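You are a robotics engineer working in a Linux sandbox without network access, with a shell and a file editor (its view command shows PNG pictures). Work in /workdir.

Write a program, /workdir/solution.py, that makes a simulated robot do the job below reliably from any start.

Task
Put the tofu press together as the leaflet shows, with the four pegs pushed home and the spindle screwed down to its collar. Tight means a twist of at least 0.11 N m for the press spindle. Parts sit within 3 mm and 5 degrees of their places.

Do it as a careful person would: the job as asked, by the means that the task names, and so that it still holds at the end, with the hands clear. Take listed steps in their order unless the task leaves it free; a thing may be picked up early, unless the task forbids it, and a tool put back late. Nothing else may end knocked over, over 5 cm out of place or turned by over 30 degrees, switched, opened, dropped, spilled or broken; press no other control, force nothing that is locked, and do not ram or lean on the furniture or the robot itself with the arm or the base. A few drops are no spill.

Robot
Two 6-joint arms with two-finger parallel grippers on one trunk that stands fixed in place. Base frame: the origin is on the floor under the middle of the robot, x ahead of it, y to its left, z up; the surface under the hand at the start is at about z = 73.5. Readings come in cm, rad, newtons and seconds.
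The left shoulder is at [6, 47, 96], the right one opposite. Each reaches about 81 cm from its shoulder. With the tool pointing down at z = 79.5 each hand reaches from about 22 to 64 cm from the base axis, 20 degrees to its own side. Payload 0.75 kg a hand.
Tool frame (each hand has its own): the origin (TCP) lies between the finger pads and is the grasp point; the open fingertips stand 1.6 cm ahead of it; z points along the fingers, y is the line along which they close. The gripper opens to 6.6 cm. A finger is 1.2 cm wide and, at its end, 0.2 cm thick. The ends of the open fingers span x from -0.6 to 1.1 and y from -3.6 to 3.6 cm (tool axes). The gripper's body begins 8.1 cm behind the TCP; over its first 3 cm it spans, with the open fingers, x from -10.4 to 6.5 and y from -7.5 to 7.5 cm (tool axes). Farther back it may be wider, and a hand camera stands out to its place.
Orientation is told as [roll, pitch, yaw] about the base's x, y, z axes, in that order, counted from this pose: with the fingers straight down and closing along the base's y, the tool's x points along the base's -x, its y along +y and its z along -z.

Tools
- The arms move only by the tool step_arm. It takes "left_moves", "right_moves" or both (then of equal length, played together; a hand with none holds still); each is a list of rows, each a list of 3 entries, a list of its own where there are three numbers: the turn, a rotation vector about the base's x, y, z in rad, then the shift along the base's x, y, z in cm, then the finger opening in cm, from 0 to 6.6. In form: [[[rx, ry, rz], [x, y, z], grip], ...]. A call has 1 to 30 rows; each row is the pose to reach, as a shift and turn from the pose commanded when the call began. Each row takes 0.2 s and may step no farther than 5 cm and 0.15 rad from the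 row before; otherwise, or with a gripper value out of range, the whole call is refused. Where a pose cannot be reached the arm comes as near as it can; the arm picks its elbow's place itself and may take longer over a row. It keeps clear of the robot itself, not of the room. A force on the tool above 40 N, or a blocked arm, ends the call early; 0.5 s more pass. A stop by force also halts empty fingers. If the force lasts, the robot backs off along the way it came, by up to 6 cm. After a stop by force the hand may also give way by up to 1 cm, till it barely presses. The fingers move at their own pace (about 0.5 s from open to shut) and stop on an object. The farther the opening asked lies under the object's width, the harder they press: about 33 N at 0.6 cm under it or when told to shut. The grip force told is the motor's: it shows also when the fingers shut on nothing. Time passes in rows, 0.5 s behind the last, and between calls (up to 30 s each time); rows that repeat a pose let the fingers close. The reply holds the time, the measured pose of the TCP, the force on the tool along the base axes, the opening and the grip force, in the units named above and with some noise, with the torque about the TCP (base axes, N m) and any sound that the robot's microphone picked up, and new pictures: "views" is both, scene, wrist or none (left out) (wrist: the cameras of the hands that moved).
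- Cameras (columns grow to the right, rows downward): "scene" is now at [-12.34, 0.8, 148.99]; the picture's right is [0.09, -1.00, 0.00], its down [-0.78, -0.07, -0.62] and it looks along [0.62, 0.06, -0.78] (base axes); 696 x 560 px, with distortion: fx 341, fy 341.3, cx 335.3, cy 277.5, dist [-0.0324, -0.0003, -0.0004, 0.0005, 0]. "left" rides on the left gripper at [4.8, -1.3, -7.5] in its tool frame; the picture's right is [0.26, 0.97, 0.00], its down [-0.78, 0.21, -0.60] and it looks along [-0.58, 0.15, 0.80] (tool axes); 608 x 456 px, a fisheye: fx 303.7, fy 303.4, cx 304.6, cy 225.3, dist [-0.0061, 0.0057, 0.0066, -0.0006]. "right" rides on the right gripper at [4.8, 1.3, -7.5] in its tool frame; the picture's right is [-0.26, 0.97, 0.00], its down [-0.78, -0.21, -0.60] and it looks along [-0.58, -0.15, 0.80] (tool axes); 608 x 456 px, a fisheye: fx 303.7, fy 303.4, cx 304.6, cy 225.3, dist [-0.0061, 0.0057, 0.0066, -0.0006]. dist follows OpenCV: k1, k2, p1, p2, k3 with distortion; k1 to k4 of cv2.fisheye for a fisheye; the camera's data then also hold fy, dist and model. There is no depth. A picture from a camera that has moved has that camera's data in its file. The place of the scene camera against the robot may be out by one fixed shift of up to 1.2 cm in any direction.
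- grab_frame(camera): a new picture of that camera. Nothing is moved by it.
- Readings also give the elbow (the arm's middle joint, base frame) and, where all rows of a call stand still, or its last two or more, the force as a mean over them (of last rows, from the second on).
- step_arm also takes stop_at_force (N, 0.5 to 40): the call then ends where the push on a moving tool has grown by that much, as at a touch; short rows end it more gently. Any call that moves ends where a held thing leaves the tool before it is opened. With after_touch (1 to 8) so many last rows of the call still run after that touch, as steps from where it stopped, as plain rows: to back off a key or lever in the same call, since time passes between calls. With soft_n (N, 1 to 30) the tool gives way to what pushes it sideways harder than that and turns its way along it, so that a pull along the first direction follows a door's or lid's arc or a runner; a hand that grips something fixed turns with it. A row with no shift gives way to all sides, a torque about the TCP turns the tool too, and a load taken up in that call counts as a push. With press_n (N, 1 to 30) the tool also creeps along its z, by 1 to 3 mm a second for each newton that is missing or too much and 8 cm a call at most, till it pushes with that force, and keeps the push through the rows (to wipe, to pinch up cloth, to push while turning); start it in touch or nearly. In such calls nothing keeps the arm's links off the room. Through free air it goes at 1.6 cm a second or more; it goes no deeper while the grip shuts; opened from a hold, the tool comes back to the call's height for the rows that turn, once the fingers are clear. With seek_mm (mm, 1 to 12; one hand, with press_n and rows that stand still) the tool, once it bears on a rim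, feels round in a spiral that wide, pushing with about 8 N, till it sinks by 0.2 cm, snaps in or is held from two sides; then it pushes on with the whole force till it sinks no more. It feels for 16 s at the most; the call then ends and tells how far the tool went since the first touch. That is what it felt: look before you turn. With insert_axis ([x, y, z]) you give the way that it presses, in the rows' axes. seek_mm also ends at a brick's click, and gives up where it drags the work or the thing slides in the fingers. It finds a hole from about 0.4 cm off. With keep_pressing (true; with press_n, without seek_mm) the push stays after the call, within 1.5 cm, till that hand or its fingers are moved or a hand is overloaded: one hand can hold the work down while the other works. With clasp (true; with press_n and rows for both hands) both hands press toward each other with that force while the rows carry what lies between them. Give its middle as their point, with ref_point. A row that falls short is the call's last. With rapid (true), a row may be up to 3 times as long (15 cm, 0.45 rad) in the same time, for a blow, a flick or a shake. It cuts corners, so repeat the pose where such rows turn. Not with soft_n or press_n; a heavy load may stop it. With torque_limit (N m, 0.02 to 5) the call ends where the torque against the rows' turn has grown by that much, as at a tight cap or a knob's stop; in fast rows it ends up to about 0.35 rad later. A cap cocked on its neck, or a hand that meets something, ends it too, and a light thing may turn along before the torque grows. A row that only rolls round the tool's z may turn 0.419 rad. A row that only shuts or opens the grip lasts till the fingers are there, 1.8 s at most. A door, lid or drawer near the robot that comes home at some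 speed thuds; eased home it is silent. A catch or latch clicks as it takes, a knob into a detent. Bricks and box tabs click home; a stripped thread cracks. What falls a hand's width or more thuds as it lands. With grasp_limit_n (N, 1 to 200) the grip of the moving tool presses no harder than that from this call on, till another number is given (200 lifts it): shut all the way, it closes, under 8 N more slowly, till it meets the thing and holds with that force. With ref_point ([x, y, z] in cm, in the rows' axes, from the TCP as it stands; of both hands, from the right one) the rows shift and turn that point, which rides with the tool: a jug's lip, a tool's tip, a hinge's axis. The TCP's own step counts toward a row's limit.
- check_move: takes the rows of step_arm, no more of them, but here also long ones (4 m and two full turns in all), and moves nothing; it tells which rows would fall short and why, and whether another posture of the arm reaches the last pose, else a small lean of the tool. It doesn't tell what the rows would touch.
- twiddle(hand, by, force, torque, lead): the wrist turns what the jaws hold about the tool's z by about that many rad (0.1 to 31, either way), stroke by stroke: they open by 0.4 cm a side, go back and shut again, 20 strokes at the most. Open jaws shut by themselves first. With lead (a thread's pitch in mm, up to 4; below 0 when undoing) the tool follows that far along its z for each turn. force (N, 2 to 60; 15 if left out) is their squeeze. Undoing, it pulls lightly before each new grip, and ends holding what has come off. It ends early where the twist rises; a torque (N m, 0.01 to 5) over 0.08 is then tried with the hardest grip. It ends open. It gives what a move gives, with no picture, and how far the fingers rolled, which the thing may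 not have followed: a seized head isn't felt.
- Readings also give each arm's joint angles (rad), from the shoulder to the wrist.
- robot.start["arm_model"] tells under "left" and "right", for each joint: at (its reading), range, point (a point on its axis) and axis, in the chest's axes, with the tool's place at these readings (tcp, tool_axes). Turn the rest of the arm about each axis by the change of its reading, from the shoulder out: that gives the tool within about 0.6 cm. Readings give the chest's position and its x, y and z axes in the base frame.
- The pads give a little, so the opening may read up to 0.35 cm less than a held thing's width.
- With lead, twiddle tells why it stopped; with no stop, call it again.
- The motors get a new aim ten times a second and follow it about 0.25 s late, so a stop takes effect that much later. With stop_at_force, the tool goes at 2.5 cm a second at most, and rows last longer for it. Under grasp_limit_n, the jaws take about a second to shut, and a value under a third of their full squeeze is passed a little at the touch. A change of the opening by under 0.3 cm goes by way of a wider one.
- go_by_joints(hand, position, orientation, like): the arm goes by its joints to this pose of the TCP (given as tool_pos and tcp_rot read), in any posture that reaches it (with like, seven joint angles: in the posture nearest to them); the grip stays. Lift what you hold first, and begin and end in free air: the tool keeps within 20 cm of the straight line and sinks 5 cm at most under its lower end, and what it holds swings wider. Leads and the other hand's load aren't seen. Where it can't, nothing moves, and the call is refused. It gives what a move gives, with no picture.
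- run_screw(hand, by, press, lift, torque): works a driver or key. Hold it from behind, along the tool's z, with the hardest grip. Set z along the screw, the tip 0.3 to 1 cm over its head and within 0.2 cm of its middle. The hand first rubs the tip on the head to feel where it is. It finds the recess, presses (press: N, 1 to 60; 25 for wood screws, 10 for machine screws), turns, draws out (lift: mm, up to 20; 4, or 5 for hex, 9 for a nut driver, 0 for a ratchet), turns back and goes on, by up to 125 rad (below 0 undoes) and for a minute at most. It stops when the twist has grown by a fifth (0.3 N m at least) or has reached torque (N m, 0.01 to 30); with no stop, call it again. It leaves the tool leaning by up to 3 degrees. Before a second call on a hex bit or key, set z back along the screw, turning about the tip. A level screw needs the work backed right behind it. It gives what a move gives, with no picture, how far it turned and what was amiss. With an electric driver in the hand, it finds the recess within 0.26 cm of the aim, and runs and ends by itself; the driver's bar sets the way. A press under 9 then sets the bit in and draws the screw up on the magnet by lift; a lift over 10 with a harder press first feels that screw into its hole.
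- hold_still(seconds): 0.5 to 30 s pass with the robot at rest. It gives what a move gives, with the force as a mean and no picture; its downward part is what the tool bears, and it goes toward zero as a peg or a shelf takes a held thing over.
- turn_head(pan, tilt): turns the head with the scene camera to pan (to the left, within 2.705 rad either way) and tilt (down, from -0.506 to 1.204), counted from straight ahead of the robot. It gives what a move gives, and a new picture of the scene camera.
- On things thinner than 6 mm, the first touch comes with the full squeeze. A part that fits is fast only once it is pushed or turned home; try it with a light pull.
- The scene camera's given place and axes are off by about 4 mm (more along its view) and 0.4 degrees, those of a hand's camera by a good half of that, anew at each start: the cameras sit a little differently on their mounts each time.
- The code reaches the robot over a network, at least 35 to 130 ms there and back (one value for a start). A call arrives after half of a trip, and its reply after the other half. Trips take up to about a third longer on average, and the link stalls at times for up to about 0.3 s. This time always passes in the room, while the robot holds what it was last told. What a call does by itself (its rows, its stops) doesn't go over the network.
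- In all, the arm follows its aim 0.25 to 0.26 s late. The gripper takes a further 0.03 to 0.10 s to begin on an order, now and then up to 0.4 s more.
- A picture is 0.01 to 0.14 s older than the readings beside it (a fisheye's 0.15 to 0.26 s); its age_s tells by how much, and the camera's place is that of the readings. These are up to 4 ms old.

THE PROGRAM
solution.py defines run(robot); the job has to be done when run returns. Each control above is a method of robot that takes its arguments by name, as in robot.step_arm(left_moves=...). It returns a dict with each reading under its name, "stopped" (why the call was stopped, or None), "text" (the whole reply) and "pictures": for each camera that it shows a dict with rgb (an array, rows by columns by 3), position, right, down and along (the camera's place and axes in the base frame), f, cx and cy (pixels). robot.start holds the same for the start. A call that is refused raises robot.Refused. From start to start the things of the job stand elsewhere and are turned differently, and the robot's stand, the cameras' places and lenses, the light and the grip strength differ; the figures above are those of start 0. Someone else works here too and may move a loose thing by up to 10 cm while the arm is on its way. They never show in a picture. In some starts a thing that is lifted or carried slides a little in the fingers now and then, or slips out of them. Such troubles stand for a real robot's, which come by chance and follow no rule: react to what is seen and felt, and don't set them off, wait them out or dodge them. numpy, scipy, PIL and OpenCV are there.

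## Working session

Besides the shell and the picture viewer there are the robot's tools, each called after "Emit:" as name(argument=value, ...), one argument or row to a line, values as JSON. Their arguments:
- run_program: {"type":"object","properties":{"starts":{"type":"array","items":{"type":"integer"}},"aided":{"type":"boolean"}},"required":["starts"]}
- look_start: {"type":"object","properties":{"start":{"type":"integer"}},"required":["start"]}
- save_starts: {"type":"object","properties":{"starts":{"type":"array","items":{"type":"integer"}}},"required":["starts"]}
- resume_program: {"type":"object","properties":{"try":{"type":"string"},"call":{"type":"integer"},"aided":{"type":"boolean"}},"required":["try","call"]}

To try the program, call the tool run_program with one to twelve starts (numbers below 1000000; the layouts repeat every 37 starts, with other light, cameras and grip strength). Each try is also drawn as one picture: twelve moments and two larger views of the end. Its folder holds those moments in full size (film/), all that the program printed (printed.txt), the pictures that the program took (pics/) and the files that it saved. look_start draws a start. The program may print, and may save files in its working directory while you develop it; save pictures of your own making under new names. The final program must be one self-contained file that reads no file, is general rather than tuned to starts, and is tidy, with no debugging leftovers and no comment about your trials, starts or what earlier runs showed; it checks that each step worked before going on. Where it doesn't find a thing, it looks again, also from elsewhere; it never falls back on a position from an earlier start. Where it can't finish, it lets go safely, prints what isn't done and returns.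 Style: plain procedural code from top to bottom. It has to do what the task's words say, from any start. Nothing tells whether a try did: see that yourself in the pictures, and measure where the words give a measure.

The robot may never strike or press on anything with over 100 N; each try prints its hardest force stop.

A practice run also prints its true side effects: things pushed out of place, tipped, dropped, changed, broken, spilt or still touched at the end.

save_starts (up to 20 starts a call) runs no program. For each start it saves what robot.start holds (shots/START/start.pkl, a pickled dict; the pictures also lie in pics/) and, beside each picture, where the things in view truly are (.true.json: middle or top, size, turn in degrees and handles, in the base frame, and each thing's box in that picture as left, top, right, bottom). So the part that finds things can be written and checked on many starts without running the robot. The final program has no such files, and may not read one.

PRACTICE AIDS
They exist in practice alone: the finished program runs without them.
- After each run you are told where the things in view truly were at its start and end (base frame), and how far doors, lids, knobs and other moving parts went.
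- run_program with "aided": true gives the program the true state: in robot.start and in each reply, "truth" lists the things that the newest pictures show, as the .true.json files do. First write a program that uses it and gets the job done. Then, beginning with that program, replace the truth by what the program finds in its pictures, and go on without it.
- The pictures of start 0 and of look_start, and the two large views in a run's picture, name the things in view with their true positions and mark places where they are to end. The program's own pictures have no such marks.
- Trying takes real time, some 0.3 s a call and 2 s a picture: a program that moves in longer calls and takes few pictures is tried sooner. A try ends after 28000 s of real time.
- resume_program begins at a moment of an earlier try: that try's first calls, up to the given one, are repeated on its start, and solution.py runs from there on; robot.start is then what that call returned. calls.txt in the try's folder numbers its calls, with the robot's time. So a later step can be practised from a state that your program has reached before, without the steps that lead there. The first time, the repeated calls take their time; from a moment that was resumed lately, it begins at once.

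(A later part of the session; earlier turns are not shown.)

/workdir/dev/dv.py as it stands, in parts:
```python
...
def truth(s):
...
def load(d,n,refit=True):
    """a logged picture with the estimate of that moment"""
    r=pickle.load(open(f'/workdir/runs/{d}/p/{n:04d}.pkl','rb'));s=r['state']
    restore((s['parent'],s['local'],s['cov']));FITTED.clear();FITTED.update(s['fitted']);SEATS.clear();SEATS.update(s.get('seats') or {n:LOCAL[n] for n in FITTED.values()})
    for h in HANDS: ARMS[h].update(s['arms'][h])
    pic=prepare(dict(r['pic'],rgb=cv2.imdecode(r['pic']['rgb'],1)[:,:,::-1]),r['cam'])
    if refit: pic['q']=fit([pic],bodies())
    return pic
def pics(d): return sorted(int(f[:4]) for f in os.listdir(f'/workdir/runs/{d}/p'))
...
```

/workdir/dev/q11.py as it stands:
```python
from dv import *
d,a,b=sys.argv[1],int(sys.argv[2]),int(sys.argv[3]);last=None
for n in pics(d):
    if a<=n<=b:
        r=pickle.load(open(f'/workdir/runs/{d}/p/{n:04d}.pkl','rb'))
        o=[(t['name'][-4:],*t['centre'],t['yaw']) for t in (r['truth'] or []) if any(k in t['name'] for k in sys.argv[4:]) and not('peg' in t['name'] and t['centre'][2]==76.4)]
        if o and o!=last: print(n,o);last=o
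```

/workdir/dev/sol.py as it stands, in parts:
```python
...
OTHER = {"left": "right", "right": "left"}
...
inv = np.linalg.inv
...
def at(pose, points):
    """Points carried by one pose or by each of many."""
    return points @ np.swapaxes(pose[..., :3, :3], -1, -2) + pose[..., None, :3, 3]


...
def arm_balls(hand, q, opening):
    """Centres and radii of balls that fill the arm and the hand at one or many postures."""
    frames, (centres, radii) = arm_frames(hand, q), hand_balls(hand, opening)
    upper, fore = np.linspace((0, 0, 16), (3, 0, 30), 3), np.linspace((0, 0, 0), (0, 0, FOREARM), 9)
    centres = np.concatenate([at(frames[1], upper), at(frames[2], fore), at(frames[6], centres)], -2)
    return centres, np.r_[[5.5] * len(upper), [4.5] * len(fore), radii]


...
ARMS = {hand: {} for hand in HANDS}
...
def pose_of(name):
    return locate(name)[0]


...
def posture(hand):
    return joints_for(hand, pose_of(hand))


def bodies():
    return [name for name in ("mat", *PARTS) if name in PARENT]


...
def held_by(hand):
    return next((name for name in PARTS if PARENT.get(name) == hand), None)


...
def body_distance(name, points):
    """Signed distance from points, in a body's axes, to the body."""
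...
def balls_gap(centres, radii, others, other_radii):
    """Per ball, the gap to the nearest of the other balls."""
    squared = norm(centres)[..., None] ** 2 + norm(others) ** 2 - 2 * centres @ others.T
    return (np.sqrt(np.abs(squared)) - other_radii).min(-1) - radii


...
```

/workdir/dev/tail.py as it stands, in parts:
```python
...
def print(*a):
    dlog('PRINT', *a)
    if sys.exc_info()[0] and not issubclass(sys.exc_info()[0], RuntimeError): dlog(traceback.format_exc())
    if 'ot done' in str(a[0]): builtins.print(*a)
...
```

View /workdir/dev/a.png

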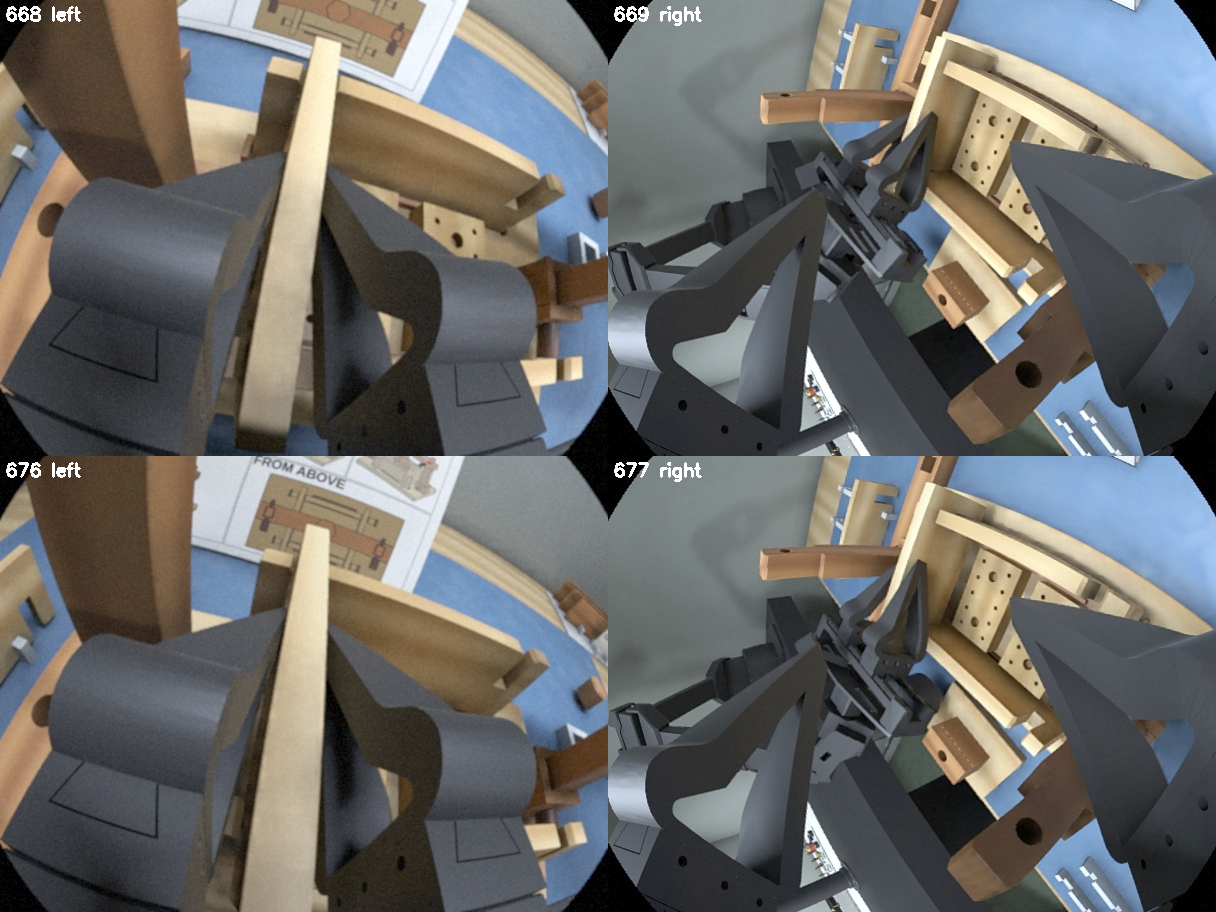

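```bash
cd /workdir/dev; cat > c1.py <<'E'
from dv import *
d=sys.argv[1];h=sys.argv[2]
for n in map(int,sys.argv[3:]):
    n=min(pics(d),key=lambda p:abs(p-n));load(d,n)
    q=posture(h);c,r=arm_balls(h,q,ARMS[h]['width']);T=pose_of(h)
    o=[]
    for b in bodies():
        if b==held_by(h): continue
        g=body_distance(b,at(inv(pose_of(b)),c))-r;k=g.argmin()
        if g[k]<4: o.append(f"{b}:{g[k]:.1f}@{at(inv(T),c[k][None])[0].round(1)}")
    c2,r2=arm_balls(OTHER[h],posture(OTHER[h]),ARMS[OTHER[h]]['width'])
    print(n,'q',q.round(2),'tilt',round(np.degrees(np.arccos(-T[2,2])),1),'xz',T[2,0].round(2),'other',balls_gap(c,r,c2,r2).min().round(1),o,'cmd-read',(1000*(ARMS[h]['command']-ARMS[h]['read'])).round())
E
python c1.py 013_start37 left 628 640 644 648 660 668 676
```

```text
628 q [-0.94  0.57  1.62  1.12  0.79  1.32] tilt 48.4 xz 0.75 other 6.8 ['upright 1:1.0@[ 1.4 -1.8 -2.9]'] cmd-read [-6. -9.  0.  8. -4. -8.]
640 q [-0.94  0.67  1.63  1.22  0.76  1.17] tilt 48.7 xz 0.75 other 8.2 ['bed:2.2@[-0.4 -0.7  1.1]', 'long side 1:0.5@[-1.4 -2.1 -4. ]', 'long side 2:3.3@[0.8 0.6 1.5]', 'lid:2.3@[ -9.6   0.8 -12.2]', 'upright 1:1.0@[ 1.4 -1.8 -2.9]', 'slat 1:3.0@[-0.4  0.6  1.5]'] cmd-read [-4. -6. -8. -1. -1.  7.]
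644 q [-0.94  0.69  1.63  1.24  0.76  1.16] tilt 49.0 xz 0.75 other 8.5 ['bed:1.8@[-0.4 -1.1 -0.4]', 'long side 1:-0.2@[-1.4 -2.1 -4. ]', 'long side 2:3.3@[0.8 0.6 1.5]', 'lid:1.7@[ -9.6   0.8 -12.2]', 'upright 1:1.0@[ 1.4 -1.8 -2.9]', 'slat 1:2.3@[-0.4  0.6  1.4]', 'peg 3:3.7@[-0.8 -1.5 -1.9]'] cmd-read [  2.   3. -18.  10. -12. -17.]
648 q [-0.94  0.69  1.63  1.25  0.77  1.14] tilt 49.5 xz 0.76 other 8.5 ['bed:1.8@[-0.4 -1.1 -0.4]', 'long side 1:-0.2@[-1.4 -2.1 -4. ]', 'long side 2:3.3@[0.8 0.6 1.5]', 'lid:1.6@[ -9.6   0.8 -12.2]', 'upright 1:1.0@[ 1.4 -1.8 -2.9]', 'slat 1:2.3@[-0.4  0.6  1.5]', 'peg 3:3.7@[-0.8 -1.5 -1.9]'] cmd-read [  1.   5. -11.   9.  -8. -17.]
660 q [-0.96  0.71  1.64  1.36  0.81  1.04] tilt 53.9 xz 0.81 other 8.8 ['bed:2.0@[-0.6 -1.3 -1.1]', 'long side 1:-0.1@[-1.4  2.1 -4. ]', 'long side 2:3.3@[0.8 0.6 1.5]', 'lid:1.0@[ -9.6   0.8 -12.2]', 'upright 1:1.1@[ 1.4 -1.8 -2.9]', 'slat 1:2.7@[-0.4  0.6  1.5]', 'peg 3:3.9@[-1.1 -1.8 -2.9]'] cmd-read [ -5. -22.  -1.   8.  -6. -17.]
668 q [-0.97  0.72  1.65  1.45  0.85  0.95] tilt 57.8 xz 0.85 other 9.0 ['mat:3.4@[ -9.6  -0.8 -12.2]', 'bed:2.2@[-0.6 -1.3 -1.1]', 'long side 1:-0.2@[-1.4 -2.1 -4. ]', 'long side 2:3.3@[0.8 0.6 1.4]', 'lid:0.6@[ -9.6   0.8 -12.2]', 'upright 1:1.1@[ 1.4 -1.8 -2.9]', 'slat 1:3.0@[-0.4  0.6  1.5]', 'peg 3:3.9@[-1.4 -2.1 -4. ]'] cmd-read [ -6. -23.  -0.   4.  -6. -13.]
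676 q [-1.    0.79  1.65  1.68  1.05  0.73] tilt 71.2 xz 0.95 other 9.8 ['mat:0.9@[ -9.6  -0.8 -12.2]', 'bed:2.6@[-1.1 -1.8 -2.9]', 'long side 1:-0.0@[-1.9  2.3 -5.4]', 'long side 2:3.4@[0.8 0.6 1.4]', 'lid:-0.1@[ -9.6   0.8 -12.2]', 'upright 1:1.2@[ 1.4 -1.8 -2.9]', 'peg 3:3.9@[-1.4 -2.1 -4. ]'] cmd-read [-12. -16.   4.  -1.  -8. -14.]
```

```bash
cd /workdir/dev; python sm.py 013_start38 | cut -c1-420 | head -16; W=200 ./lg 013_start38 373 400 | cut -c1-200 | head -40; python q11.py 013_start38 370 420 slat | cut -c1-200
```

```text
== 013_start38

25 t40 fet slat 2: Gr40 SLIDslat
76 t148 fit left upright: Gr80=6.27 .....1.7 ....0.2 S3.19 P2.23 P1.27 P0.03 =0.05 
131 t224 fit right upright: Gr50=6.09 .....1.4 ....1.8 ....1.2 S3.10 P2.13 P0.38 P0.01 =0.03 
189 t289 fit lower left peg: Gr0 Gl65=7.33 ..1.8 ..1.7 S3.95 P2.93 P1.87 P0.91 P0.05 P0.04 =0.06 
258 t375 fit lower right peg: Gr0 Gl71=7.24 .....0.9 S4.32 ~r4.01 P3.10 P2.21 P1.37 P0.45 P-0.01 =0.01 
330 t466 fit left slat: Gr39=3.48 ..0.8 ....0.9 S0.36 P0.04 =0.03 
373 t525 fit right slat: Gr39 ! slat has slipped out of r ! it is not to be seen ! it is not to be seen ! it is not to be seen ! it is not to be seen ! it is not to be seen ! it is not to be seen ! it is not to be seen
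525 t779 wit withdrawing: ! right slat, far long side, near l END 5 wall 1362 cpu 109
 373 525.3 REGAIN slat 1 True
 373 525.3 LOOK lr 0.9s bed:594/0.75 slat 1:308/0.73 slat 2:70/0.62 bed [-8.53 0.04 90.03] mis[-0.06 0.05 0.03][0.1 -0. 0.2]
 373 525.3 JOB fit_part right slat
 375 538.0 reach_for.travel r n46 e[0.11 0.03 0.19] F[0.5,-0.5,2.8] w6.6
 377 538.9 LOOK r 0.1s bed:77/0.76 slat 2:188/0.85 bed [-8.53 0.04 90.07] 
 378 540.5 reach_for.settle r n4 e[0.01 0.12 0.13] F[2.5,0.8,3.2] w6.6
 379 541.6 reach_for.glide r n2 e[-0.01 -0.1 0.04] F[-19.1,-5.6,4.1] w6.6
 381 542.4 LOOK r 0.1s bed:29/0.70 slat 2:185/0.84 bed [-8.53 0.02 90.03] 
 382 543.7 reach_for.glide r n2 e[-0.03 -0.03 -0.02] F[-19.4,-5.6,4.5] w6.6
 383 545.5 GRIP right slat 2 w 4.49 4.6 at [-0. 3.32 1.77] z [0. -0.64 -0.77] tilt 39 off [-0.04 -0. -0.02 0. 0. -0.]
 384 547.5 get_clear.glide r n6 e[0.06 0.06 -0.12] F[-3.1,-1.0,-6.3] w4.49
 385 551.0 TEXT stopped in row 11 (right hand): the held thing left the tool; the commanded pose is now the measured one
 385 551.0 PRINT right slat: the slat has slipped out of the right hand
 389 551.9 LOOK slr 0.4s bed:287/0.77 slat 1:175/0.69 bed [-8.52 0.02 90.07] 
 390 558.6 survey.travel l n26 e[0.22 -0.15 1.41] F[6.2,0.8,7.0] w6.6
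 391 562.7 survey.travel r n17 e[-0.08 -0.42 -1.59] F[5.1,2.1,5.8] w6.6
 393 563.6 LOOK s 0.2s bed:54/0.81 slat 1:51/0.61 bed [-8.52 0.01 90.06] 
 394 569.1 look_at.travel l n22 e[0.02 -0.17 1.13] F[0.9,-1.3,3.9] w6.6
 396 570.0 LOOK l 0.1s bed:66/0.76 slat 1:24/0.74 bed [-8.52 0.01 90.01] 
 397 575.8 look_at.travel r n24 e[-0.01 -0.26 -1.06] F[1.4,1.5,3.1] w6.6
 399 576.7 LOOK r 0.1s bed:20/0.79 bed [-8.52 0.02 89.96] 
 400 579.5 look_at.travel r n9 e[0.12 -0.28 -0.24] F[-7.9,-8.9,-1.9] w6.6
372 [('slat', 66.8, -18.8, 75.5, -14.0), ('slat', 48.1, 5.7, 77.5, 90.0)]
387 [('slat', 72.3, -20.6, 78.6, -95.0), ('slat', 48.1, 5.7, 77.5, 90.0)]
```

View /workdir/runs/013_start38/film.png

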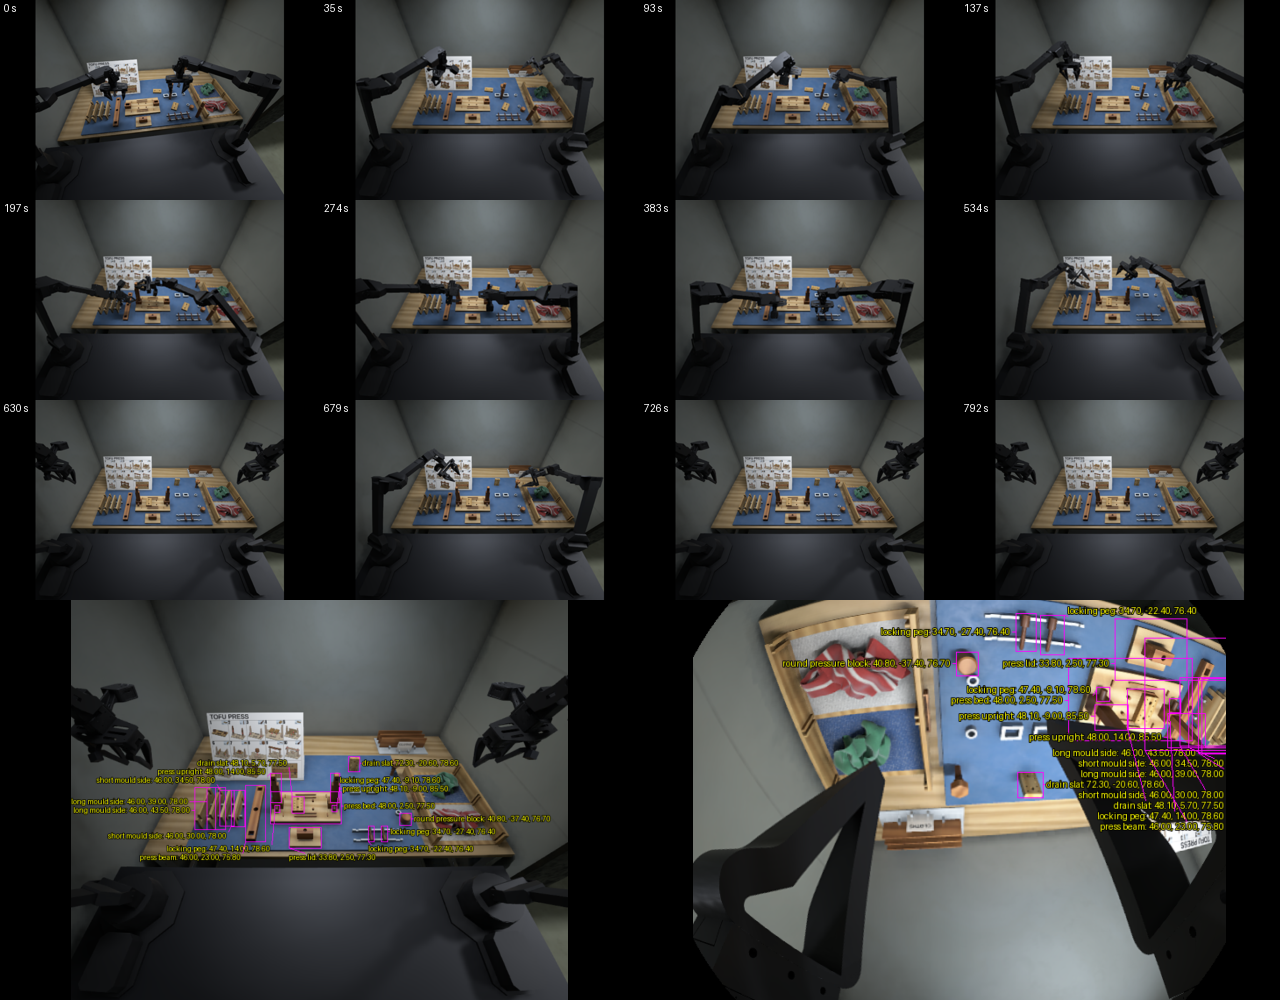

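```bash
cd /workdir/runs; for f in */log.txt; do n=$(grep -c GRIP $f); s=$(grep -B40 'slipped out' $f | grep -E 'GRIP|slipped out|left the tool' | awk '/GRIP/{g=$2; w=$4" "$5" "$6} /slipped/{printf "[%s dt=%.1f] ", w, $2-g}'); echo -n "${f%/*}:$n $s; "; done; echo; cd ../dev; python sm.py 013_start73 | cut -c1-700 | tail -6; python sm.py 013_start103 | cut -c1-300 | tail -32 | head -20
```

```text
007_start0:14 ; 007_start10:7 ; 007_start2:10 ; 007_start7:9 ; 009_start40:8 ; 009_start43:26 ; 009_start44:2 ; 009_start47:11 ; 009_start77:4 ; 009_start81:5 ; 009_start82:9 ; 009_start84:1 ; 011_start41:4 ; 011_start42:50 [left lid w dt=7.6] ; 011_start49:50 ; 011_start53:8 [left peg 3 dt=63.5] ; 011_start55:16 ; 011_start56:55 ; 011_start58:57 ; 011_start60:8 ; 011_start63:10 ; 011_start66:11 ; 012_start0:0 ; 012_start1:0 ; 012_start11:0 ; 012_start13:0 ; 012_start14:0 ; 012_start15:0 ; 012_start17:0 ; 012_start2:0 ; 012_start20:0 ; 012_start22:0 ; 012_start9:0 ; 013_start103:41 ; 013_start37:21 [left long side dt=1.4] ; 013_start38:9 [right slat 2 dt=5.5] ; 013_start59:47 [right peg 3 dt=21.2] ; 013_start73:42 ; 013_start78:56 ; 
349 t422 fit right slat: Gr0 Gr39 Gl78=3.07 .....0.6 S0.45 P0.03 =0.03 
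426 t534 fit far long side: Gl29=3.00 ...0.4 S0.38 P0.02 =0.00 
461 t581 fit near long side: Gl10=3.30 ..0.5 S0.35 P0.01 =0.01 
495 t625 fit left short side: Gl20=8.65 ....0.2 S5.40 P4.41 P2.81 P1.26 P0.01 =0.03 
542 t667 fit right short side: Gl49 Gr73=8.50 .....5.2 ....3.6 ....1.8  ! right arm cannot reach Gl60 ! grasp does not suit yet ! there is no room to set short Gr34 ! grasp does not suit yet ! grasp does not suit yet Gl10 Gl0 Gl9 Gl0 Gl0 Gl0 Gl0 Gl0 Gl0 Gl9 Gl0 Gl0 Gl0 Gl0 Gl0 Gl10 Gl9 Gl19 Gl0 Gl9 Gl0 Gl10 Gl10
1151 t2114 wit withdrawing: ! left short side, right short side END 9 wall 5184 cpu 2016
== 013_start103

25 t37 fit left upright: Gr60=6.27 .....0.6 S3.00 P2.11 P0.33 P0.00 =0.02 
71 t95 fit right upright: Gr50=6.37 ...0.4 S2.98 P2.03 P0.41 P-0.01 =0.03 
113 t142 fit lower left peg: Gr0 Gl42=7.46 ....1.1 S4.18 P3.23 P2.23 P1.21 P0.29 P0.03 =0.03 
180 t219 fit lower right peg: Gl44 Gr43=7.16 ..1.0 S4.03 P2.95 P1.95 P0.89 P0.03 P0.02 =0.03 
247 t298 fit left slat: Gr30=3.50 ....0.4 S0.56 P0.07 =0.03 
285 t349 fit right slat: Gr30=3.53 .....1.0 ..0.9 S0.50 P0.05 =0.04 
325 t391 fit far long side: Gl39=3.10 ...0.4 S0.07 P0.03 =0.02 
359 t431 fit near long side: Gl19=3.05 ....0.4 S0.37 P0.19 ~r0.00 P0.00 =-0.00 
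405 t490 fit left short side: Gl39=8.07 .....0.8 ...0.3 S5.29 P4.33 P2.74 P1.18 P-0.01 =0.03 
459 t545 fit right short side: Gl0 Gr40=8.62 .....1.5 ...0.7 S5.31 P4.54 P2.98 P1.43 P-0.00 =0.01 
536 t631 fit lid: Gl29=6.84 ...0.9 .0.5 S3.79 P3.14 P1.60 P0.13 P0.02 C0.12 C0.29 =0.02 
595 t686 fit block: Gr29=3.00 ..0.7 S0.41 P0.06 C0.06 C0.07 C0.07 =0.04 
643 t736 fit beam: Gl39=7.23 ....0.4 S4.11 P3.04 P1.46 P0.05 P0.07 =0.08 
692 t789 fit upper left peg: Gr0 Gl77=6.36 ..0.4 .0.3 S3.56 ~r3.09 P2.20 P1.29 P0.41 P-0.03 =0.05 
759 t861 fit upper right peg: Gr0 Gl79=6.18 ..1.2 S3.46 P2.74 P2.23 P1.52 P1.29 ~r0.89 P0.09 =0.30 
843 t971 fit spindle: Gr40=7.77 ...0.5 S4.58 P3.53 P2.04 P2.05 =2.02 
886 t1016 tig spindle: Gl40T1.97  Gl40T1.85  Gl40T1.78  Gl40T1.68  Gl40T1.61  Gl40T1.53  Gl40T1.41  Gl40T1.35  Gl40T1.26  Gl40T1.21  Gl40T1.07  Gl40T1.00  Gl40T0.94  Gl40T0.85  Gl40T0.75  Gl40T0.67  Gl40T0.59  Gl40T0.52  Gl40T0.43 
1033 t1232 fit upper left peg: Gl32 ! peg is out of reach ! peg is out of reach ! peg is out of reach ! peg is out of reach ! peg is out of reach ! peg is out of reach ! peg is out of reach ! peg is out of reach
```

```bash
cd /workdir/dev; W=170 ./lg 013_start73 560 615 | sed -E 's/LOOK (..?) .*bed \[/LOOK bed [/' | head -36; python c1.py 013_start73 right 585 600 | cut -c1-300; W=170 ./lg 013_start73 615 800 'GRIP|PRINT|SLID' | cut -c1-110
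```

```text
 560 706.0 REGAIN short side 1 True
 560 706.0 LOOK bed [-8.38 0.03 89.55] 
 561 708.3 reach_for.settle r n4 e[0.03 0.05 0.02] F[1.2,14.9,-3.6] w4.08
 562 709.3 reach_for.glide r n2 e[0.06 0.01 -0.06] F[-0.8,1.8,3.9] w4.08
 565 710.0 LOOK bed [-8.37 0.04 89.54] 
 566 711.5 reach_for.glide r n2 e[-0.02 0.14 0.09] F[-1.7,-8.5,1.8] w4.08
 567 712.3 reach_for.glide r n1 e[-0.02 0. 0.13] F[0.0,6.8,1.1] w4.08
 568 713.5 GRIP right short side 1 w 1.0 1.1 at [0.62 -0. 5.07] z [-0.64 0. -0.77] tilt 73 off [-0.05 -0. 0.06 0. 0. -0.]
 570 716.3 get_clear.glide l n5 e[-0.02 0.01 0.06] F[9.2,-7.5,-2.0] w4.12
 571 721.5 fit_part.travel r n20 e[0.27 0.2 0.04] F[-3.7,-5.9,2.0] mis[-0.3 -0.25 8.64][-0.4 0.3 0.5]
 572 727.7 watch.travel l n27 e[0.1 0.01 -0.16] F[-5.6,4.0,3.2] mis[-0.29 -0.14 8.32][-0.2 0.2 0.6]
 575 728.4 REGAIN short side 1 True
 575 728.4 LOOK bed [-8.37 0.04 89.46] mis[-0.15 0.07 8.5][-0.6 1.3 0.6]
 576 730.8 line_up.settle r n4 e[-0.05 -0.17 0.2] F[10.8,16.8,-1.3] mis[0.07 0.18 7.24][0.2 -0.2 -0.2]
 577 732.1 line_up.settle r n4 e[-0.27 -0.18 -0.39] F[1.1,2.5,-3.2] mis[0.3 0.27 6.15][1.1 -0.4 -0.]
 578 733.5 line_up.settle r n4 e[0.15 0.29 1.07] F[5.0,7.9,0.3] mis[-0.2 -0.35 7.62][-0.8 0.6 0.]
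 579 734.9 line_up.settle r n4 e[-0.17 0.01 0.1] F[-0.2,2.2,-1.1] mis[0.15 0. 6.65][0.2 0.2 0.4]
 580 736.2 line_up.settle r n4 e[-0.17 0.35 0.16] F[11.4,19.5,0.7] mis[0.15 -0.42 6.71][-0.9 0.3 0.1]
 583 737.0 LOOK bed [-8.37 0.04 89.47] mis[0.51 0.11 5.78][-0. -0.2 0.1]
 584 738.7 line_up.settle r n4 e[0.04 -0.05 -0.34] F[5.9,9.8,-1.6] mis[-0.02 0.08 6.21][0.4 -0.2 -0.2]
 585 740.2 line_up.settle r n4 e[0.05 -0.14 -0.41] F[11.9,18.5,-1.5] mis[-0.02 0.13 6.14][-0. -0.3 -0.]
 586 741.6 line_up.settle r n4 e[-0.03 -0.07 0.22] F[10.2,16.5,-1.7] mis[0.01 0.08 6.77][0. 0.2 -0.1]
 587 742.9 line_up.settle r n4 e[0.03 -0.01 0.18] F[11.9,18.5,1.2] mis[-0.04 0.02 6.73][0.1 0.1 0.1]
 590 743.7 LOOK bed [-8.38 0.05 89.45] mis[0.02 0.36 6.14][0.5 0.6 0.3]
 591 745.8 line_up.settle r n4 e[-0.11 -0.3 -0.35] F[6.4,9.3,-2.3] mis[0.15 0.32 6.2][0.3 -0.5 -0.]
 592 747.5 line_up.settle r n4 e[0.12 -0.68 -0.9] F[-5.0,-7.2,-2.3] mis[-0.03 0.81 5.64][1.6 -1. -0.5]
 593 749.3 line_up.settle r n4 e[0.35 0.61 0.98] F[1.9,2.3,-1.7] mis[-0.42 -0.68 7.54][-0.8 0.8 0.4]
 594 750.9 line_up.settle r n4 e[-0.08 0.4 -0.68] F[-3.1,-2.5,-5.7] mis[0.09 -0.35 5.87][0.6 -0. 0.1]
 597 751.7 REGAIN long side 1 True
 597 751.7 REGAIN long side 2 True
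 597 751.7 REGAIN short side 1 True
 597 751.7 REGAIN short side 2 True
 597 751.7 REGAIN upright 1 False
 597 751.7 REGAIN slat 2 True
 597 751.7 LOOK bed [-8.35 0.07 89.48] mis[-0.12 -0.14 6.03][1. 7.7 2.1]
 597 751.7 PRINT right short side: the right arm cannot reach
583 q [ 0.96  1.05  0.6  -0.6   1.14 -2.02] tilt 38.2 xz 0.62 other 2.6 ['upright 1:1.0@[ 1.4  1.8 -2.9]'] cmd-read [ -8. -31. -46.  -5.  14. -11.]
600 q [ 0.96  1.08  0.43 -0.57  1.22 -2.08] tilt 39.7 xz 0.64 other 3.5 ['upright 1:2.0@[ 1.6  2.1 -4. ]'] cmd-read [  4. -47.  59.  -8. -11.   8.]
 618 783.7 GRIP left short side 1 w 1.02 1.1 at [-5.06 0. 4.31] z [0.94 -0. 0.34] tilt 60 off [-0.07 0. -0.08 
 620 786.3 PRINT right short side: the grasp does not suit yet
 624 787.1 PRINT right short side: there is no room to set the short side down
 642 809.4 GRIP right short side 1 w 1.0 1.1 at [-0.08 0. 5.47] z [-0.34 0. -0.94] tilt 34 off [-0.23 0. -0.05
 644 812.4 PRINT right short side: the grasp does not suit yet
 658 825.4 PRINT right short side: the grasp does not suit yet
 672 869.0 GRIP left lid w 2.76 2.8 at [0.4 0. 4.64] z [-0.17 0. -0.98] tilt 10 off [-0.15 0. 0. -0. -0. -0.]
 695 933.7 GRIP left beam w 3.54 3.6 at [-2.2 0. 1.95] z [-0. 0. -1.] tilt 0 off [0.2 0. 0.08 -0. 0. 0.]
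 716 989.4 GRIP left beam w 3.54 3.6 at [0.4 -0. 1.89] z [-0.17 0. -0.98] tilt 9 off [0. -0. -0.02 0. 0. -0.]
 737 1043.4 GRIP left beam w 3.54 3.6 at [-2.2 0. 1.95] z [-0. 0. -1.] tilt 0 off [0.15 0. 0. -0. 0. -0.]
 758 1103.4 GRIP left beam w 3.54 3.6 at [-0.3 0. 1.95] z [-0. 0. -1.] tilt 0 off [-0.1 0. -0.07 -0. -0. 0.]
 780 1156.9 GRIP left beam w 3.54 3.6 at [-0.3 0. 1.95] z [-0. 0. -1.] tilt 0 off [0.22 -0. -0.01 -0. 0.01 0.]
```

```bash
cd /workdir/dev; W=200 ./lg 013_start103 1020 1075 | grep -v REGAIN | sed -E 's/LOOK (..?) .*(peg .:[0-9]+\/[0-9.]+).*bed \[/LOOK \2 bed [/' | head -44; python q11.py 013_start103 1020 1070 peg bed | cut -c1-230
```

```text
1021 1219.7 LOOK peg 3:34/0.63 bed [-5.44 -3.01 105.55] mis[0.2 0.14 0.35][1.1 -4.9 0.7]
1022 1221.0 poke.glide r n3 e[-0.01 -0.07 0.02] F[-6.3,-5.6,3.8] mis[0.2 0.14 0.35][1.1 -4.9 0.7]
1023 1221.9 poke.glide r n2 e[-0.06 0.06 -0.09] F[-4.8,-6.3,4.1] mis[0.2 0.14 0.35][1.1 -4.9 0.7]
1025 1222.7 LOOK peg 3:22/0.79 bed [-5.44 -3.01 105.56] mis[0.23 0.12 0.36][1.2 -5.1 0.7]
1026 1224.7 poke.glide r n7 e[-0.05 0.07 0.08] F[-6.1,-5.8,3.4] mis[0.23 0.12 0.36][1.2 -5.1 0.7]
1027 1226.5 poke.glide r n6 e[0.05 -0.12 0.17] F[5.9,7.2,-6.0] mis[0.26 0.12 0.][1.2 -5.1 0.7]
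1028 1227.6 poke.glide r n3 e[0.05 0.01 0.12] F[5.4,6.5,-6.5] mis[0.26 0.12 0.][1.2 -5.1 0.7]
1030 1228.4 LOOK peg 3:30/0.76 bed [-5.42 -3. 105.6] mis[0.2 0.25 -0.54][2.5 -6.7 0.7]
1030 1228.4 JOB inspect upper left peg
1031 1231.3 look_at.travel l n9 e[0. 0.16 -0.08] F[10.6,-8.8,0.5] w6.6
1033 1232.1 LOOK peg 2:52/0.71 bed [-5.44 -3.03 105.69] 
1033 1232.1 JOB fit_part upper left peg
1034 1238.6 poke.travel l n22 e[-0.09 -0.05 -0.25] F[-1.6,9.6,3.4] mis[-0.2 0.03 0.44][0.2 3.7 0.1]
1036 1239.4 LOOK peg 2:25/0.69 bed [-5.44 -3.03 105.67] mis[-0.21 -0.05 0.44][-0.2 4.6 0.1]
1037 1240.6 poke.glide l n3 e[0.06 -0.01 -0.03] F[-3.9,8.0,3.6] mis[-0.21 -0.05 0.44][-0.2 4.6 0.1]
1038 1241.6 poke.glide l n2 e[0.07 -0.05 0.2] F[-2.4,5.8,-0.4] mis[-0.21 -0.05 0.44][-0.2 4.6 0.1]
1040 1242.3 LOOK peg 2:20/0.78 bed [-5.44 -3.03 105.69] mis[-0.22 -0.08 0.44][-0.4 4.9 0.1]
1041 1244.4 poke.glide l n7 e[-0.04 -0.18 -0.07] F[-3.0,7.4,3.2] mis[-0.22 -0.08 0.44][-0.4 4.9 0.1]
1042 1246.2 poke.glide l n6 e[-0.05 0.01 -0.11] F[4.2,-8.9,-7.1] mis[-0.26 -0.08 0.][-0.4 4.9 0.1]
1043 1247.3 poke.glide l n3 e[-0.1 -0.04 -0.03] F[2.6,-9.5,-6.8] mis[-0.26 -0.08 0.][-0.4 4.9 0.1]
1045 1248.1 LOOK peg 2:23/0.77 bed [-5.44 -3.02 105.62] mis[-0.27 -0.15 -0.67][-3.6 5.6 0.2]
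1046 1267.1 reach_for.travel l n18 e[0.03 -0.02 -0.06] F[5.8,-8.6,-0.8] mis[-0.27 -0.15 -0.67][-3.6 5.6 0.2]
1048 1268.0 LOOK peg 3:16/0.56 bed [-5.44 -3.02 105.68] mis[-0.2 -0.11 0.05][-1. 3.9 0.1]
1049 1269.9 reach_for.settle l n4 e[-0.02 0.1 -0.11] F[1.4,-1.0,3.6] mis[-0.2 -0.11 0.05][-1. 3.9 0.1]
1050 1270.9 reach_for.glide l n2 e[0.07 -0.06 0.14] F[-5.6,5.6,1.2] mis[-0.2 -0.11 0.05][-1. 3.9 0.1]
1052 1271.6 LOOK peg 2:44/0.70 bed [-5.44 -3.01 105.63] mis[-0.21 -0.14 0.05][-1.2 4. 0.1]
1053 1272.8 reach_for.glide l n2 e[0.05 -0.18 -0.] F[-6.5,7.4,0.5] mis[-0.21 -0.14 0.05][-1.2 4. 0.1]
1054 1273.5 reach_for.glide l n1 e[-0.12 -0.03 -0.06] F[6.4,-8.0,-2.8] mis[-0.21 -0.14 0.05][-1.2 4. 0.1]
1056 1275.8 GRIP left peg 2 w 1.32 1.6 at [-0.47 -0.27 6.55] z [0.85 0.49 -0.17] tilt 32 off [0.11 0. 0.13 -0. -0. -0.]
1057 1277.4 draw_out.glide l n5 e[0.08 0.14 -0.01] F[7.8,-9.1,1.0] mis[0.15 -0.39 4.81][-9.5 4.4 -0.6]
1060 1278.1 LOOK peg 3:41/0.66 bed [-5.95 -2.9 107.89] mis[-0.03 -0.12 3.83][-6.2 4.9 -0.5]
1061 1281.2 get_clear.glide l n4 e[-0.04 -0.02 0.1] F[0.8,0.2,-5.2] mis[-4.65 -0.09 3.85][-5.9 5.1 -0.6]
1063 1292.7 travel.travel r n31 e[-0.1 -0.01 0.29] F[-1.3,1.1,-4.5] mis[-5.03 -0.01 3.79][-5.9 5.2 -0.2]
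1064 1296.9 put_down.travel l n18 e[0.04 0.04 -0.12] F[-7.2,14.8,0.9] w1.27
1066 1297.6 LOOK peg 2:41/0.82 bed [-5.94 -2.9 107.83] 
1067 1299.6 put_down.settle l n4 e[-0.14 0.01 -0.01] F[11.8,-18.9,-4.5] w1.27
1068 1301.0 put_down.glide l n4 e[0.06 -0.09 0.33] F[-10.9,16.7,6.1] w1.27
1070 1303.5 get_clear.glide l n4 e[0.17 -0.09 0.64] F[-8.3,12.8,2.2] w4.58
1073 1304.2 LOOK peg 4:9/0.71 bed [-5.93 -2.89 107.86] 
1073 1304.2 PRINT upper left peg: the peg is out of reach
1021 [(' bed', 51.1, -0.6, 77.5, -74.0), (' peg', 53.5, -11.9, 78.7, 109.0), (' peg', 53.3, -11.9, 92.4, -74.0), (' peg', 47.0, 10.2, 92.4, 102.0), (' peg', 47.3, 10.2, 78.7, 109.0)]
1030 [(' bed', 51.1, -0.6, 77.5, -74.0), (' peg', 53.5, -11.9, 78.7, 109.0), (' peg', 53.6, -11.8, 92.4, -73.0), (' peg', 47.0, 10.2, 92.4, 102.0), (' peg', 47.3, 10.2, 78.7, 109.0)]
1045 [(' bed', 51.1, -0.6, 77.5, -74.0), (' peg', 53.5, -11.9, 78.7, 109.0), (' peg', 53.6, -11.8, 92.4, -73.0), (' peg', 47.4, 10.3, 92.4, 103.0), (' peg', 47.3, 10.2, 78.7, 109.0)]
1059 [(' bed', 50.6, -0.5, 77.5, -72.0), (' peg', 53.4, -11.7, 78.7, 111.0), (' peg', 53.4, -11.7, 92.4, -73.0), (' peg', 42.8, 8.8, 92.3, 111.0), (' peg', 46.3, 10.2, 78.7, 111.0)]
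1066 [(' bed', 50.6, -0.5, 77.5, -72.0), (' peg', 53.4, -11.7, 78.7, 111.0), (' peg', 53.4, -11.7, 92.4, -73.0), (' peg', 32.6, 4.4, 80.5, -150.0), (' peg', 46.3, 10.2, 78.7, 111.0)]
```

```bash
cd /workdir/dev; for r in 013_start59 011_start53 011_start42 013_start37; do echo == $r; grep -B14 -m1 'slipped out' ../runs/$r/log.txt | grep -v REGAIN | tr -s ' ' | sed -E 's/LOOK (..?) .*(peg .:[0-9]+\/[0-9.]+).*bed \[/LOOK \2 bed [/; s/ M\[[^]]*\]//' | cut -c1-150 | tail -9; done; cat ../runs/013_start59/printed.txt | head -20; ls ../runs/013_start59 | grep -v ck_
```

```text
== 013_start59
1278 1617.0 LOOK peg 4:22/0.23 bed [-8.61 -0.04 90.07] mis[0.84 1.09 3.23][ 13.7 -12.9 -7.2]
1279 1627.7 get_clear.glide r n4 e[-0.47 -0. -1.99] F[3.1, 3.5, -17.0] w1.27 mis[-0.14 2.65 3.68][ 12.1 -13.1 -5.3]
1280 1636.1 TEXT stopped in row 21 (right hand): the held thing left the tool; the commanded pose is now the measured one
1280 1636.1 PRINT upper right peg: the peg has slipped out of the right hand
== 011_start53
 268 331.1 push_home.rub l n19 e[-0.39 -0.31 -0.36] F[-9.0, 11.0, 3.3] w1.42 mis[0.52 0.1 0.55][ 0.1 -0.5 -0.3]
 269 332.1 push_home.glide l n2 e[-0.77 -0.33 -0.33] F[-1.1, 0.8, -0.5] w1.42 mis[0.48 0.15 0.48][ 0.3 -0.3 -0.3]
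 272 333.0 LOOK peg 3:28/0.61 bed [-8.25 -0.74 91.4 ] mis[-0.33 0.1 0.68][ 0.8 7.6 -0.2]
 273 341.2 push_home.rub l n19 e[-0.05 -0.29 3.48] F[-0.5, -0.2, -0.8] w1.42 mis[-3.4 1.26 0.94][0. 1. 0.7]
 273 341.2 PRINT lower right peg: the left arm cannot reach
 274 343.0 get_clear.glide l n5 e[ 0.2 1.54 -2.37] F[5.3, -2.2, -4.3] w1.48 mis[-2.01 -1.31 5.72][-0.3 0.9 -2. ]
 275 344.2 get_clear.glide l n3 e[-0.21 0.31 -1.82] F[1.2, 0.9, -4.0] w1.45 mis[-2.71 -1.19 5.92][ 0.2 0.5 -3.7]
 276 348.1 TEXT stopped in row 8 (left hand): the held thing left the tool; the commanded pose is now the measured one
 276 348.1 PRINT lower right peg: the peg has slipped out of the left hand
== 011_start42
 605 765.6 reach_for.settle l n4 e[-0.03 0.15 -0.08] F[-5.9, 8.3, 3.0] w5.78
 606 766.6 reach_for.glide l n2 e[-0.06 0. -0.06] F[-5.7, 9.0, 3.7] w5.78
 608 767.4 LOOK l 0.1s bed:66/0.62 lid:139/0.78 bed [ -6.86 -3.79 101.17] 
 609 768.6 reach_for.glide l n2 e[-0.01 0.03 -0.08] F[-6.1, 9.7, 3.6] w5.78
 610 769.7 GRIP left lid w 2.75 2.8 at [-1.86 0. 4.77] z [-0.5 0. -0.87] tilt 29 off [ 0.13 -0. -0.13 0. 0. -0. ]
 611 771.0 get_clear.glide l n3 e[-0.03 0.15 -0.54] F[-1.0, 1.7, -7.5] w2.75
 612 775.0 travel.travel r n17 e[-0.22 -0.12 0.64] F[3.1, 3.0, 4.5] w6.59
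 613 777.3 TEXT stopped in row 9 (left hand): the held thing left the tool; the commanded pose is now the measured one
 613 777.3 PRINT lid: the lid has slipped out of the left hand
== 013_start37
 411 545.5 JOB fit_part far long side
 412 552.3 reach_for.travel l n23 e[-0.16 -0.08 0.18] F[11.8, -0.6, -3.5] w3.29
 414 553.1 LOOK l 0.1s long side 1:54/0.71 long side 2:38/0.80 bed [-7.51 2.61 95.73] 
 415 554.8 reach_for.settle l n4 e[ 0.01 -0.07 -0.21] F[2.0, 0.6, 4.1] w3.29
 416 555.8 reach_for.glide l n2 e[-0.06 0.09 0.08] F[2.0, 0.7, 2.9] w3.29
 418 556.6 LOOK l 0.1s long side 1:53/0.71 long side 2:27/0.70 bed [-7.51 2.61 95.73] 
 419 557.8 reach_for.glide l n2 e[ 0.03 -0.04 -0.05] F[2.2, -0.1, 3.7] w3.29
 420 559.0 GRIP left long side 1 w 0.99 1.1 at [0.49 0. 5.26] z [-0.34 0. -0.94] tilt 19 off [ 0.03 0. -0.06 -0. 0. 0. ]
 421 560.4 PRINT far long side: the long side has slipped out of the left hand
olution.py", line 2378, in send
    if DEV['t'] > 2300: raise SystemError('time')
                        ^^^^^^^^^^^^^^^^^^^^^^^^^
SystemError: time

calls.pkl
calls.txt
end.pkl
film
film.png
log.txt
p
pics
printed.txt
solution.py
```

```bash
cd /workdir/dev; cat stub.py; cat > l1.py <<'E'
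from dv import *
import stub
E
python - <<'E'
from dv import *
for s in range(37):
    T=truth(s);b=T['bed'];print(s,b[:2,3].round(0),int(np.degrees(np.arctan2(b[1,0],b[0,0]))%180),end=' | ')
E
```

```text
"""kinematic stub with perfect perception: tests planning only"""
from dv import *
import sys
class Robot:
    Refused=ZeroDivisionError
    def __init__(s,st):
        s.start=st;s.T={h:tool_pose(h,read_joints(st,h)+lead(h,read_joints(st,h))) for h in HANDS};s.q={h:read_joints(st,h) for h in HANDS};s.w={h:6.6 for h in HANDS};s.t=0;s.n=0;s.obj={h:0 for h in HANDS}
    def reply(s):
        r=dict(stopped=None,text='',t=s.t)
        for h in HANDS:
            T=tool_pose(h,s.q[h]);r[h+'_tool_pos']=T[:3,3];r[h+'_tcp_rot']=Rotation.from_matrix((T@turn(Y,PI))[:3,:3]).as_euler('xyz');r[h+'_grip_width']=s.w[h];r[h+'_ft_torque']=[0,0,0];r[h+'_force']=[0,0,0]
        return r
    def step_arm(s,**k):
        for h in HANDS:
            rows=k.get(h+'_moves')
            if not rows: continue
            assert len(rows)<=30;T0=s.T[h]
            for a,b,g in rows:
                T=shift(T0[:3,3]+b);T[:3,:3]=Rotation.from_rotvec(a).as_matrix()@T0[:3,:3];d=to_step(inv(s.T[h])@T);assert norm(d[:3])<5 and norm(d[3:])<.15,d
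                s.T[h]=T;c=joints_for(h,T);l=lead(h,c);B=lead(h,c,1)-l;c=c-l;s.q[h]=np.clip(s.q[h],c-B,c+B);s.w[h]=g if g>0 else s.obj[h]
            n=len(rows)
        s.t+=.2*n+.6;s.n+=1
        return dict(s.reply(),stopped='twist' if 'torque_limit' in k and misfit('spindle',JOBS['spindle'])[0]<.05 else None)
LOG=[];J=[JOBS['spindle']]
def look(robot,cameras=HANDS,*a,**k): robot.t+=.9;robot.pics+=len(cameras);return [],{n:(99,.9) for n in bodies()}
sol.look=look
g0=sol.grip
def grip(robot,hand,name,grasp,width,*a):
    robot.obj[hand]=width;g0(robot,hand,name,grasp,width,*a);LOG.append(hand[0].upper()+'%d'%np.degrees(np.arccos(min(1,-pose_of(hand)[2,2]))))
sol.grip=grip
b0=sol.back_off
def back_off(robot,hand,name,*a):
    if PARENT[name]=='bed':
        q=posture(hand);LOG.append('>%d'%np.degrees(np.arccos(min(1,-pose_of(hand)[2,2])))+('!%.1f'%strain(q) if strain(q)>1 else ''))
    b0(robot,hand,name,*a)
    if PARENT[name]=='bed': LOCAL[name]=LOCAL[name]@shift((0,0,J[0]['floor']-misfit(name,J[0])[0]))
sol.back_off=back_off
s0=sol.slide
def slide(robot,name,hand,grasp,width,steps):
    robot.obj[hand]=width;LOG.append(f'[slide {name} {hand[0]} {((pose_of(name)@steps[-1]-pose_of(name))[:2,3]).round(0)} {to_step(steps[-1])[5]:.1f}]');s0(robot,name,hand,grasp,width,steps)
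sol.slide=slide
p0=sol.put_down
def put_down(robot,name): p0(robot,name);LOCAL[name]=shift(.3*UP)@LOCAL[name];LOG.append(f'[down {name} {pose_of(name)[:2,3].round()}]')
sol.put_down=put_down
rf0=sol.reach_for
def reach_for(robot,hand,name,grasp,width):
    robot.obj[hand]=0 if name!='bed' else width;rf0(robot,hand,name,grasp,width);q=posture(hand)
    if strain(q)>1: LOG.append('(!%.1f e%.2f)'%(strain(q),q[2]))
sol.reach_for=reach_for
sol.survey=lambda robot,*a:[travel(robot,h,parking(h)) for h in HANDS]
SP=pickle.load(open('/workdir/dev/spindles.pkl','rb')) if os.path.exists('/workdir/dev/spindles.pkl') else {}
def setup(s):
    st=pickle.load(open(f'/workdir/shots/{s}/start.pkl','rb'));r=Robot(st);r.pics=0;tr=truth(s)
    begin_estimate(st);begin_arms();FITTED.clear()
    for n,T in tr.items(): put(n,None if n=='mat' else 'mat',T,JOLT)
    rng=np.random.default_rng(s)
    if s in SP: put('spindle','mat',SP[s],JOLT)
    for j in JOBS.values(): j['tries']=0
    for n in PARTS:
        while n not in PARENT:
            p=at(tr['mat'],rng.uniform((-22,-42,0),(10,-8,0))[None])
            if all(body_distance(m,at(inv(pose_of(m)),p+(0,0,2.5)))[0]>(2.4 if m=='mat' else 4) for m in bodies()): put(n,'mat',shift(p[0])@turn(Z,rng.uniform(0,6)),JOLT)
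    for h in HANDS: follow(r,h,[parking(h)])
    return r
if __name__=='__main__':
  for s in map(int,sys.argv[1:]):
    r=setup(s);t=time.time();LOG.clear()
    carry_on(r,draw_bed_near,dict(label='room'))
    for n in PARTS:
        if n!='bed' and PARTS[n] not in RACK_SLOTS: carry_on(r,fetch_early,dict(label=n,tries=0))
    for j in JOBS.values():
        LOG.append(' '+j['kind'][:3]+':');J[0]=j
        carry_on(r,draw_bed_near,j)
        if not carry_on(r,fit_part,j): LOG.append('FAIL');break
    else:
        try: h,g,sw=plan_stroke();LOG.append(' turn:%s%d/%d'%(h[0],np.degrees(np.arccos(-g[2,2])),round(np.degrees(sw))))
        except RuntimeError as e: LOG.append(' turn:FAIL')
        LOG.append(' poke:')
        for l,j in JOBS.items():
            if j['kind']=='peg':
                try: h,g=plan_poke(FITTED[l],j);LOG.append('%s%d'%(h[0],np.degrees(np.arccos(-g[2,2]))))
                except RuntimeError: LOG.append('FAIL')
    print(s,f'cpu{time.time()-t:.0f} t{r.t:.0f} p{r.pics}',''.join(LOG),flush=True)
  import resource;print('rss MB',resource.getrusage(resource.RUSAGE_SELF).ru_maxrss/1000)
0 [49.  5.] 96 | 1 [48.  2.] 90 | 2 [48.  2.] 90 | 3 [48.  8.] 90 | 4 [58.  2.] 90 | 5 [51. -2.] 95 | 6 [48.  2.] 90 | 7 [48.  2.] 90 | 8 [48.  2.] 90 | 9 [48.  2.] 90 | 10 [48. 12.] 90 | 11 [48.  3.] 90 | 12 [48.  2.] 90 | 13 [48.  2.] 90 | 14 [48. 12.] 90 | 15 [48.  2.] 90 | 16 [48.  2.] 90 | 17 [48.  2.] 90 | 18 [53.  8.] 90 | 19 [53.  2.] 90 | 20 [48.  2.] 90 | 21 [53.  6.] 89 | 22 [48.  2.] 90 | 23 [50.  2.] 96 | 24 [48.  2.] 90 | 25 [48.  8.] 90 | 26 [53.  2.] 90 | 27 [48.  8.] 90 | 28 [48.  3.] 90 | 29 [51. -1.] 106 | 30 [48.  2.] 90 | 31 [48.  2.] 90 | 32 [48.  2.] 90 | 33 [48.  2.] 90 | 34 [48.  2.] 90 | 35 [48.  4.] 90 | 36 [53.  8.] 90 | 
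```

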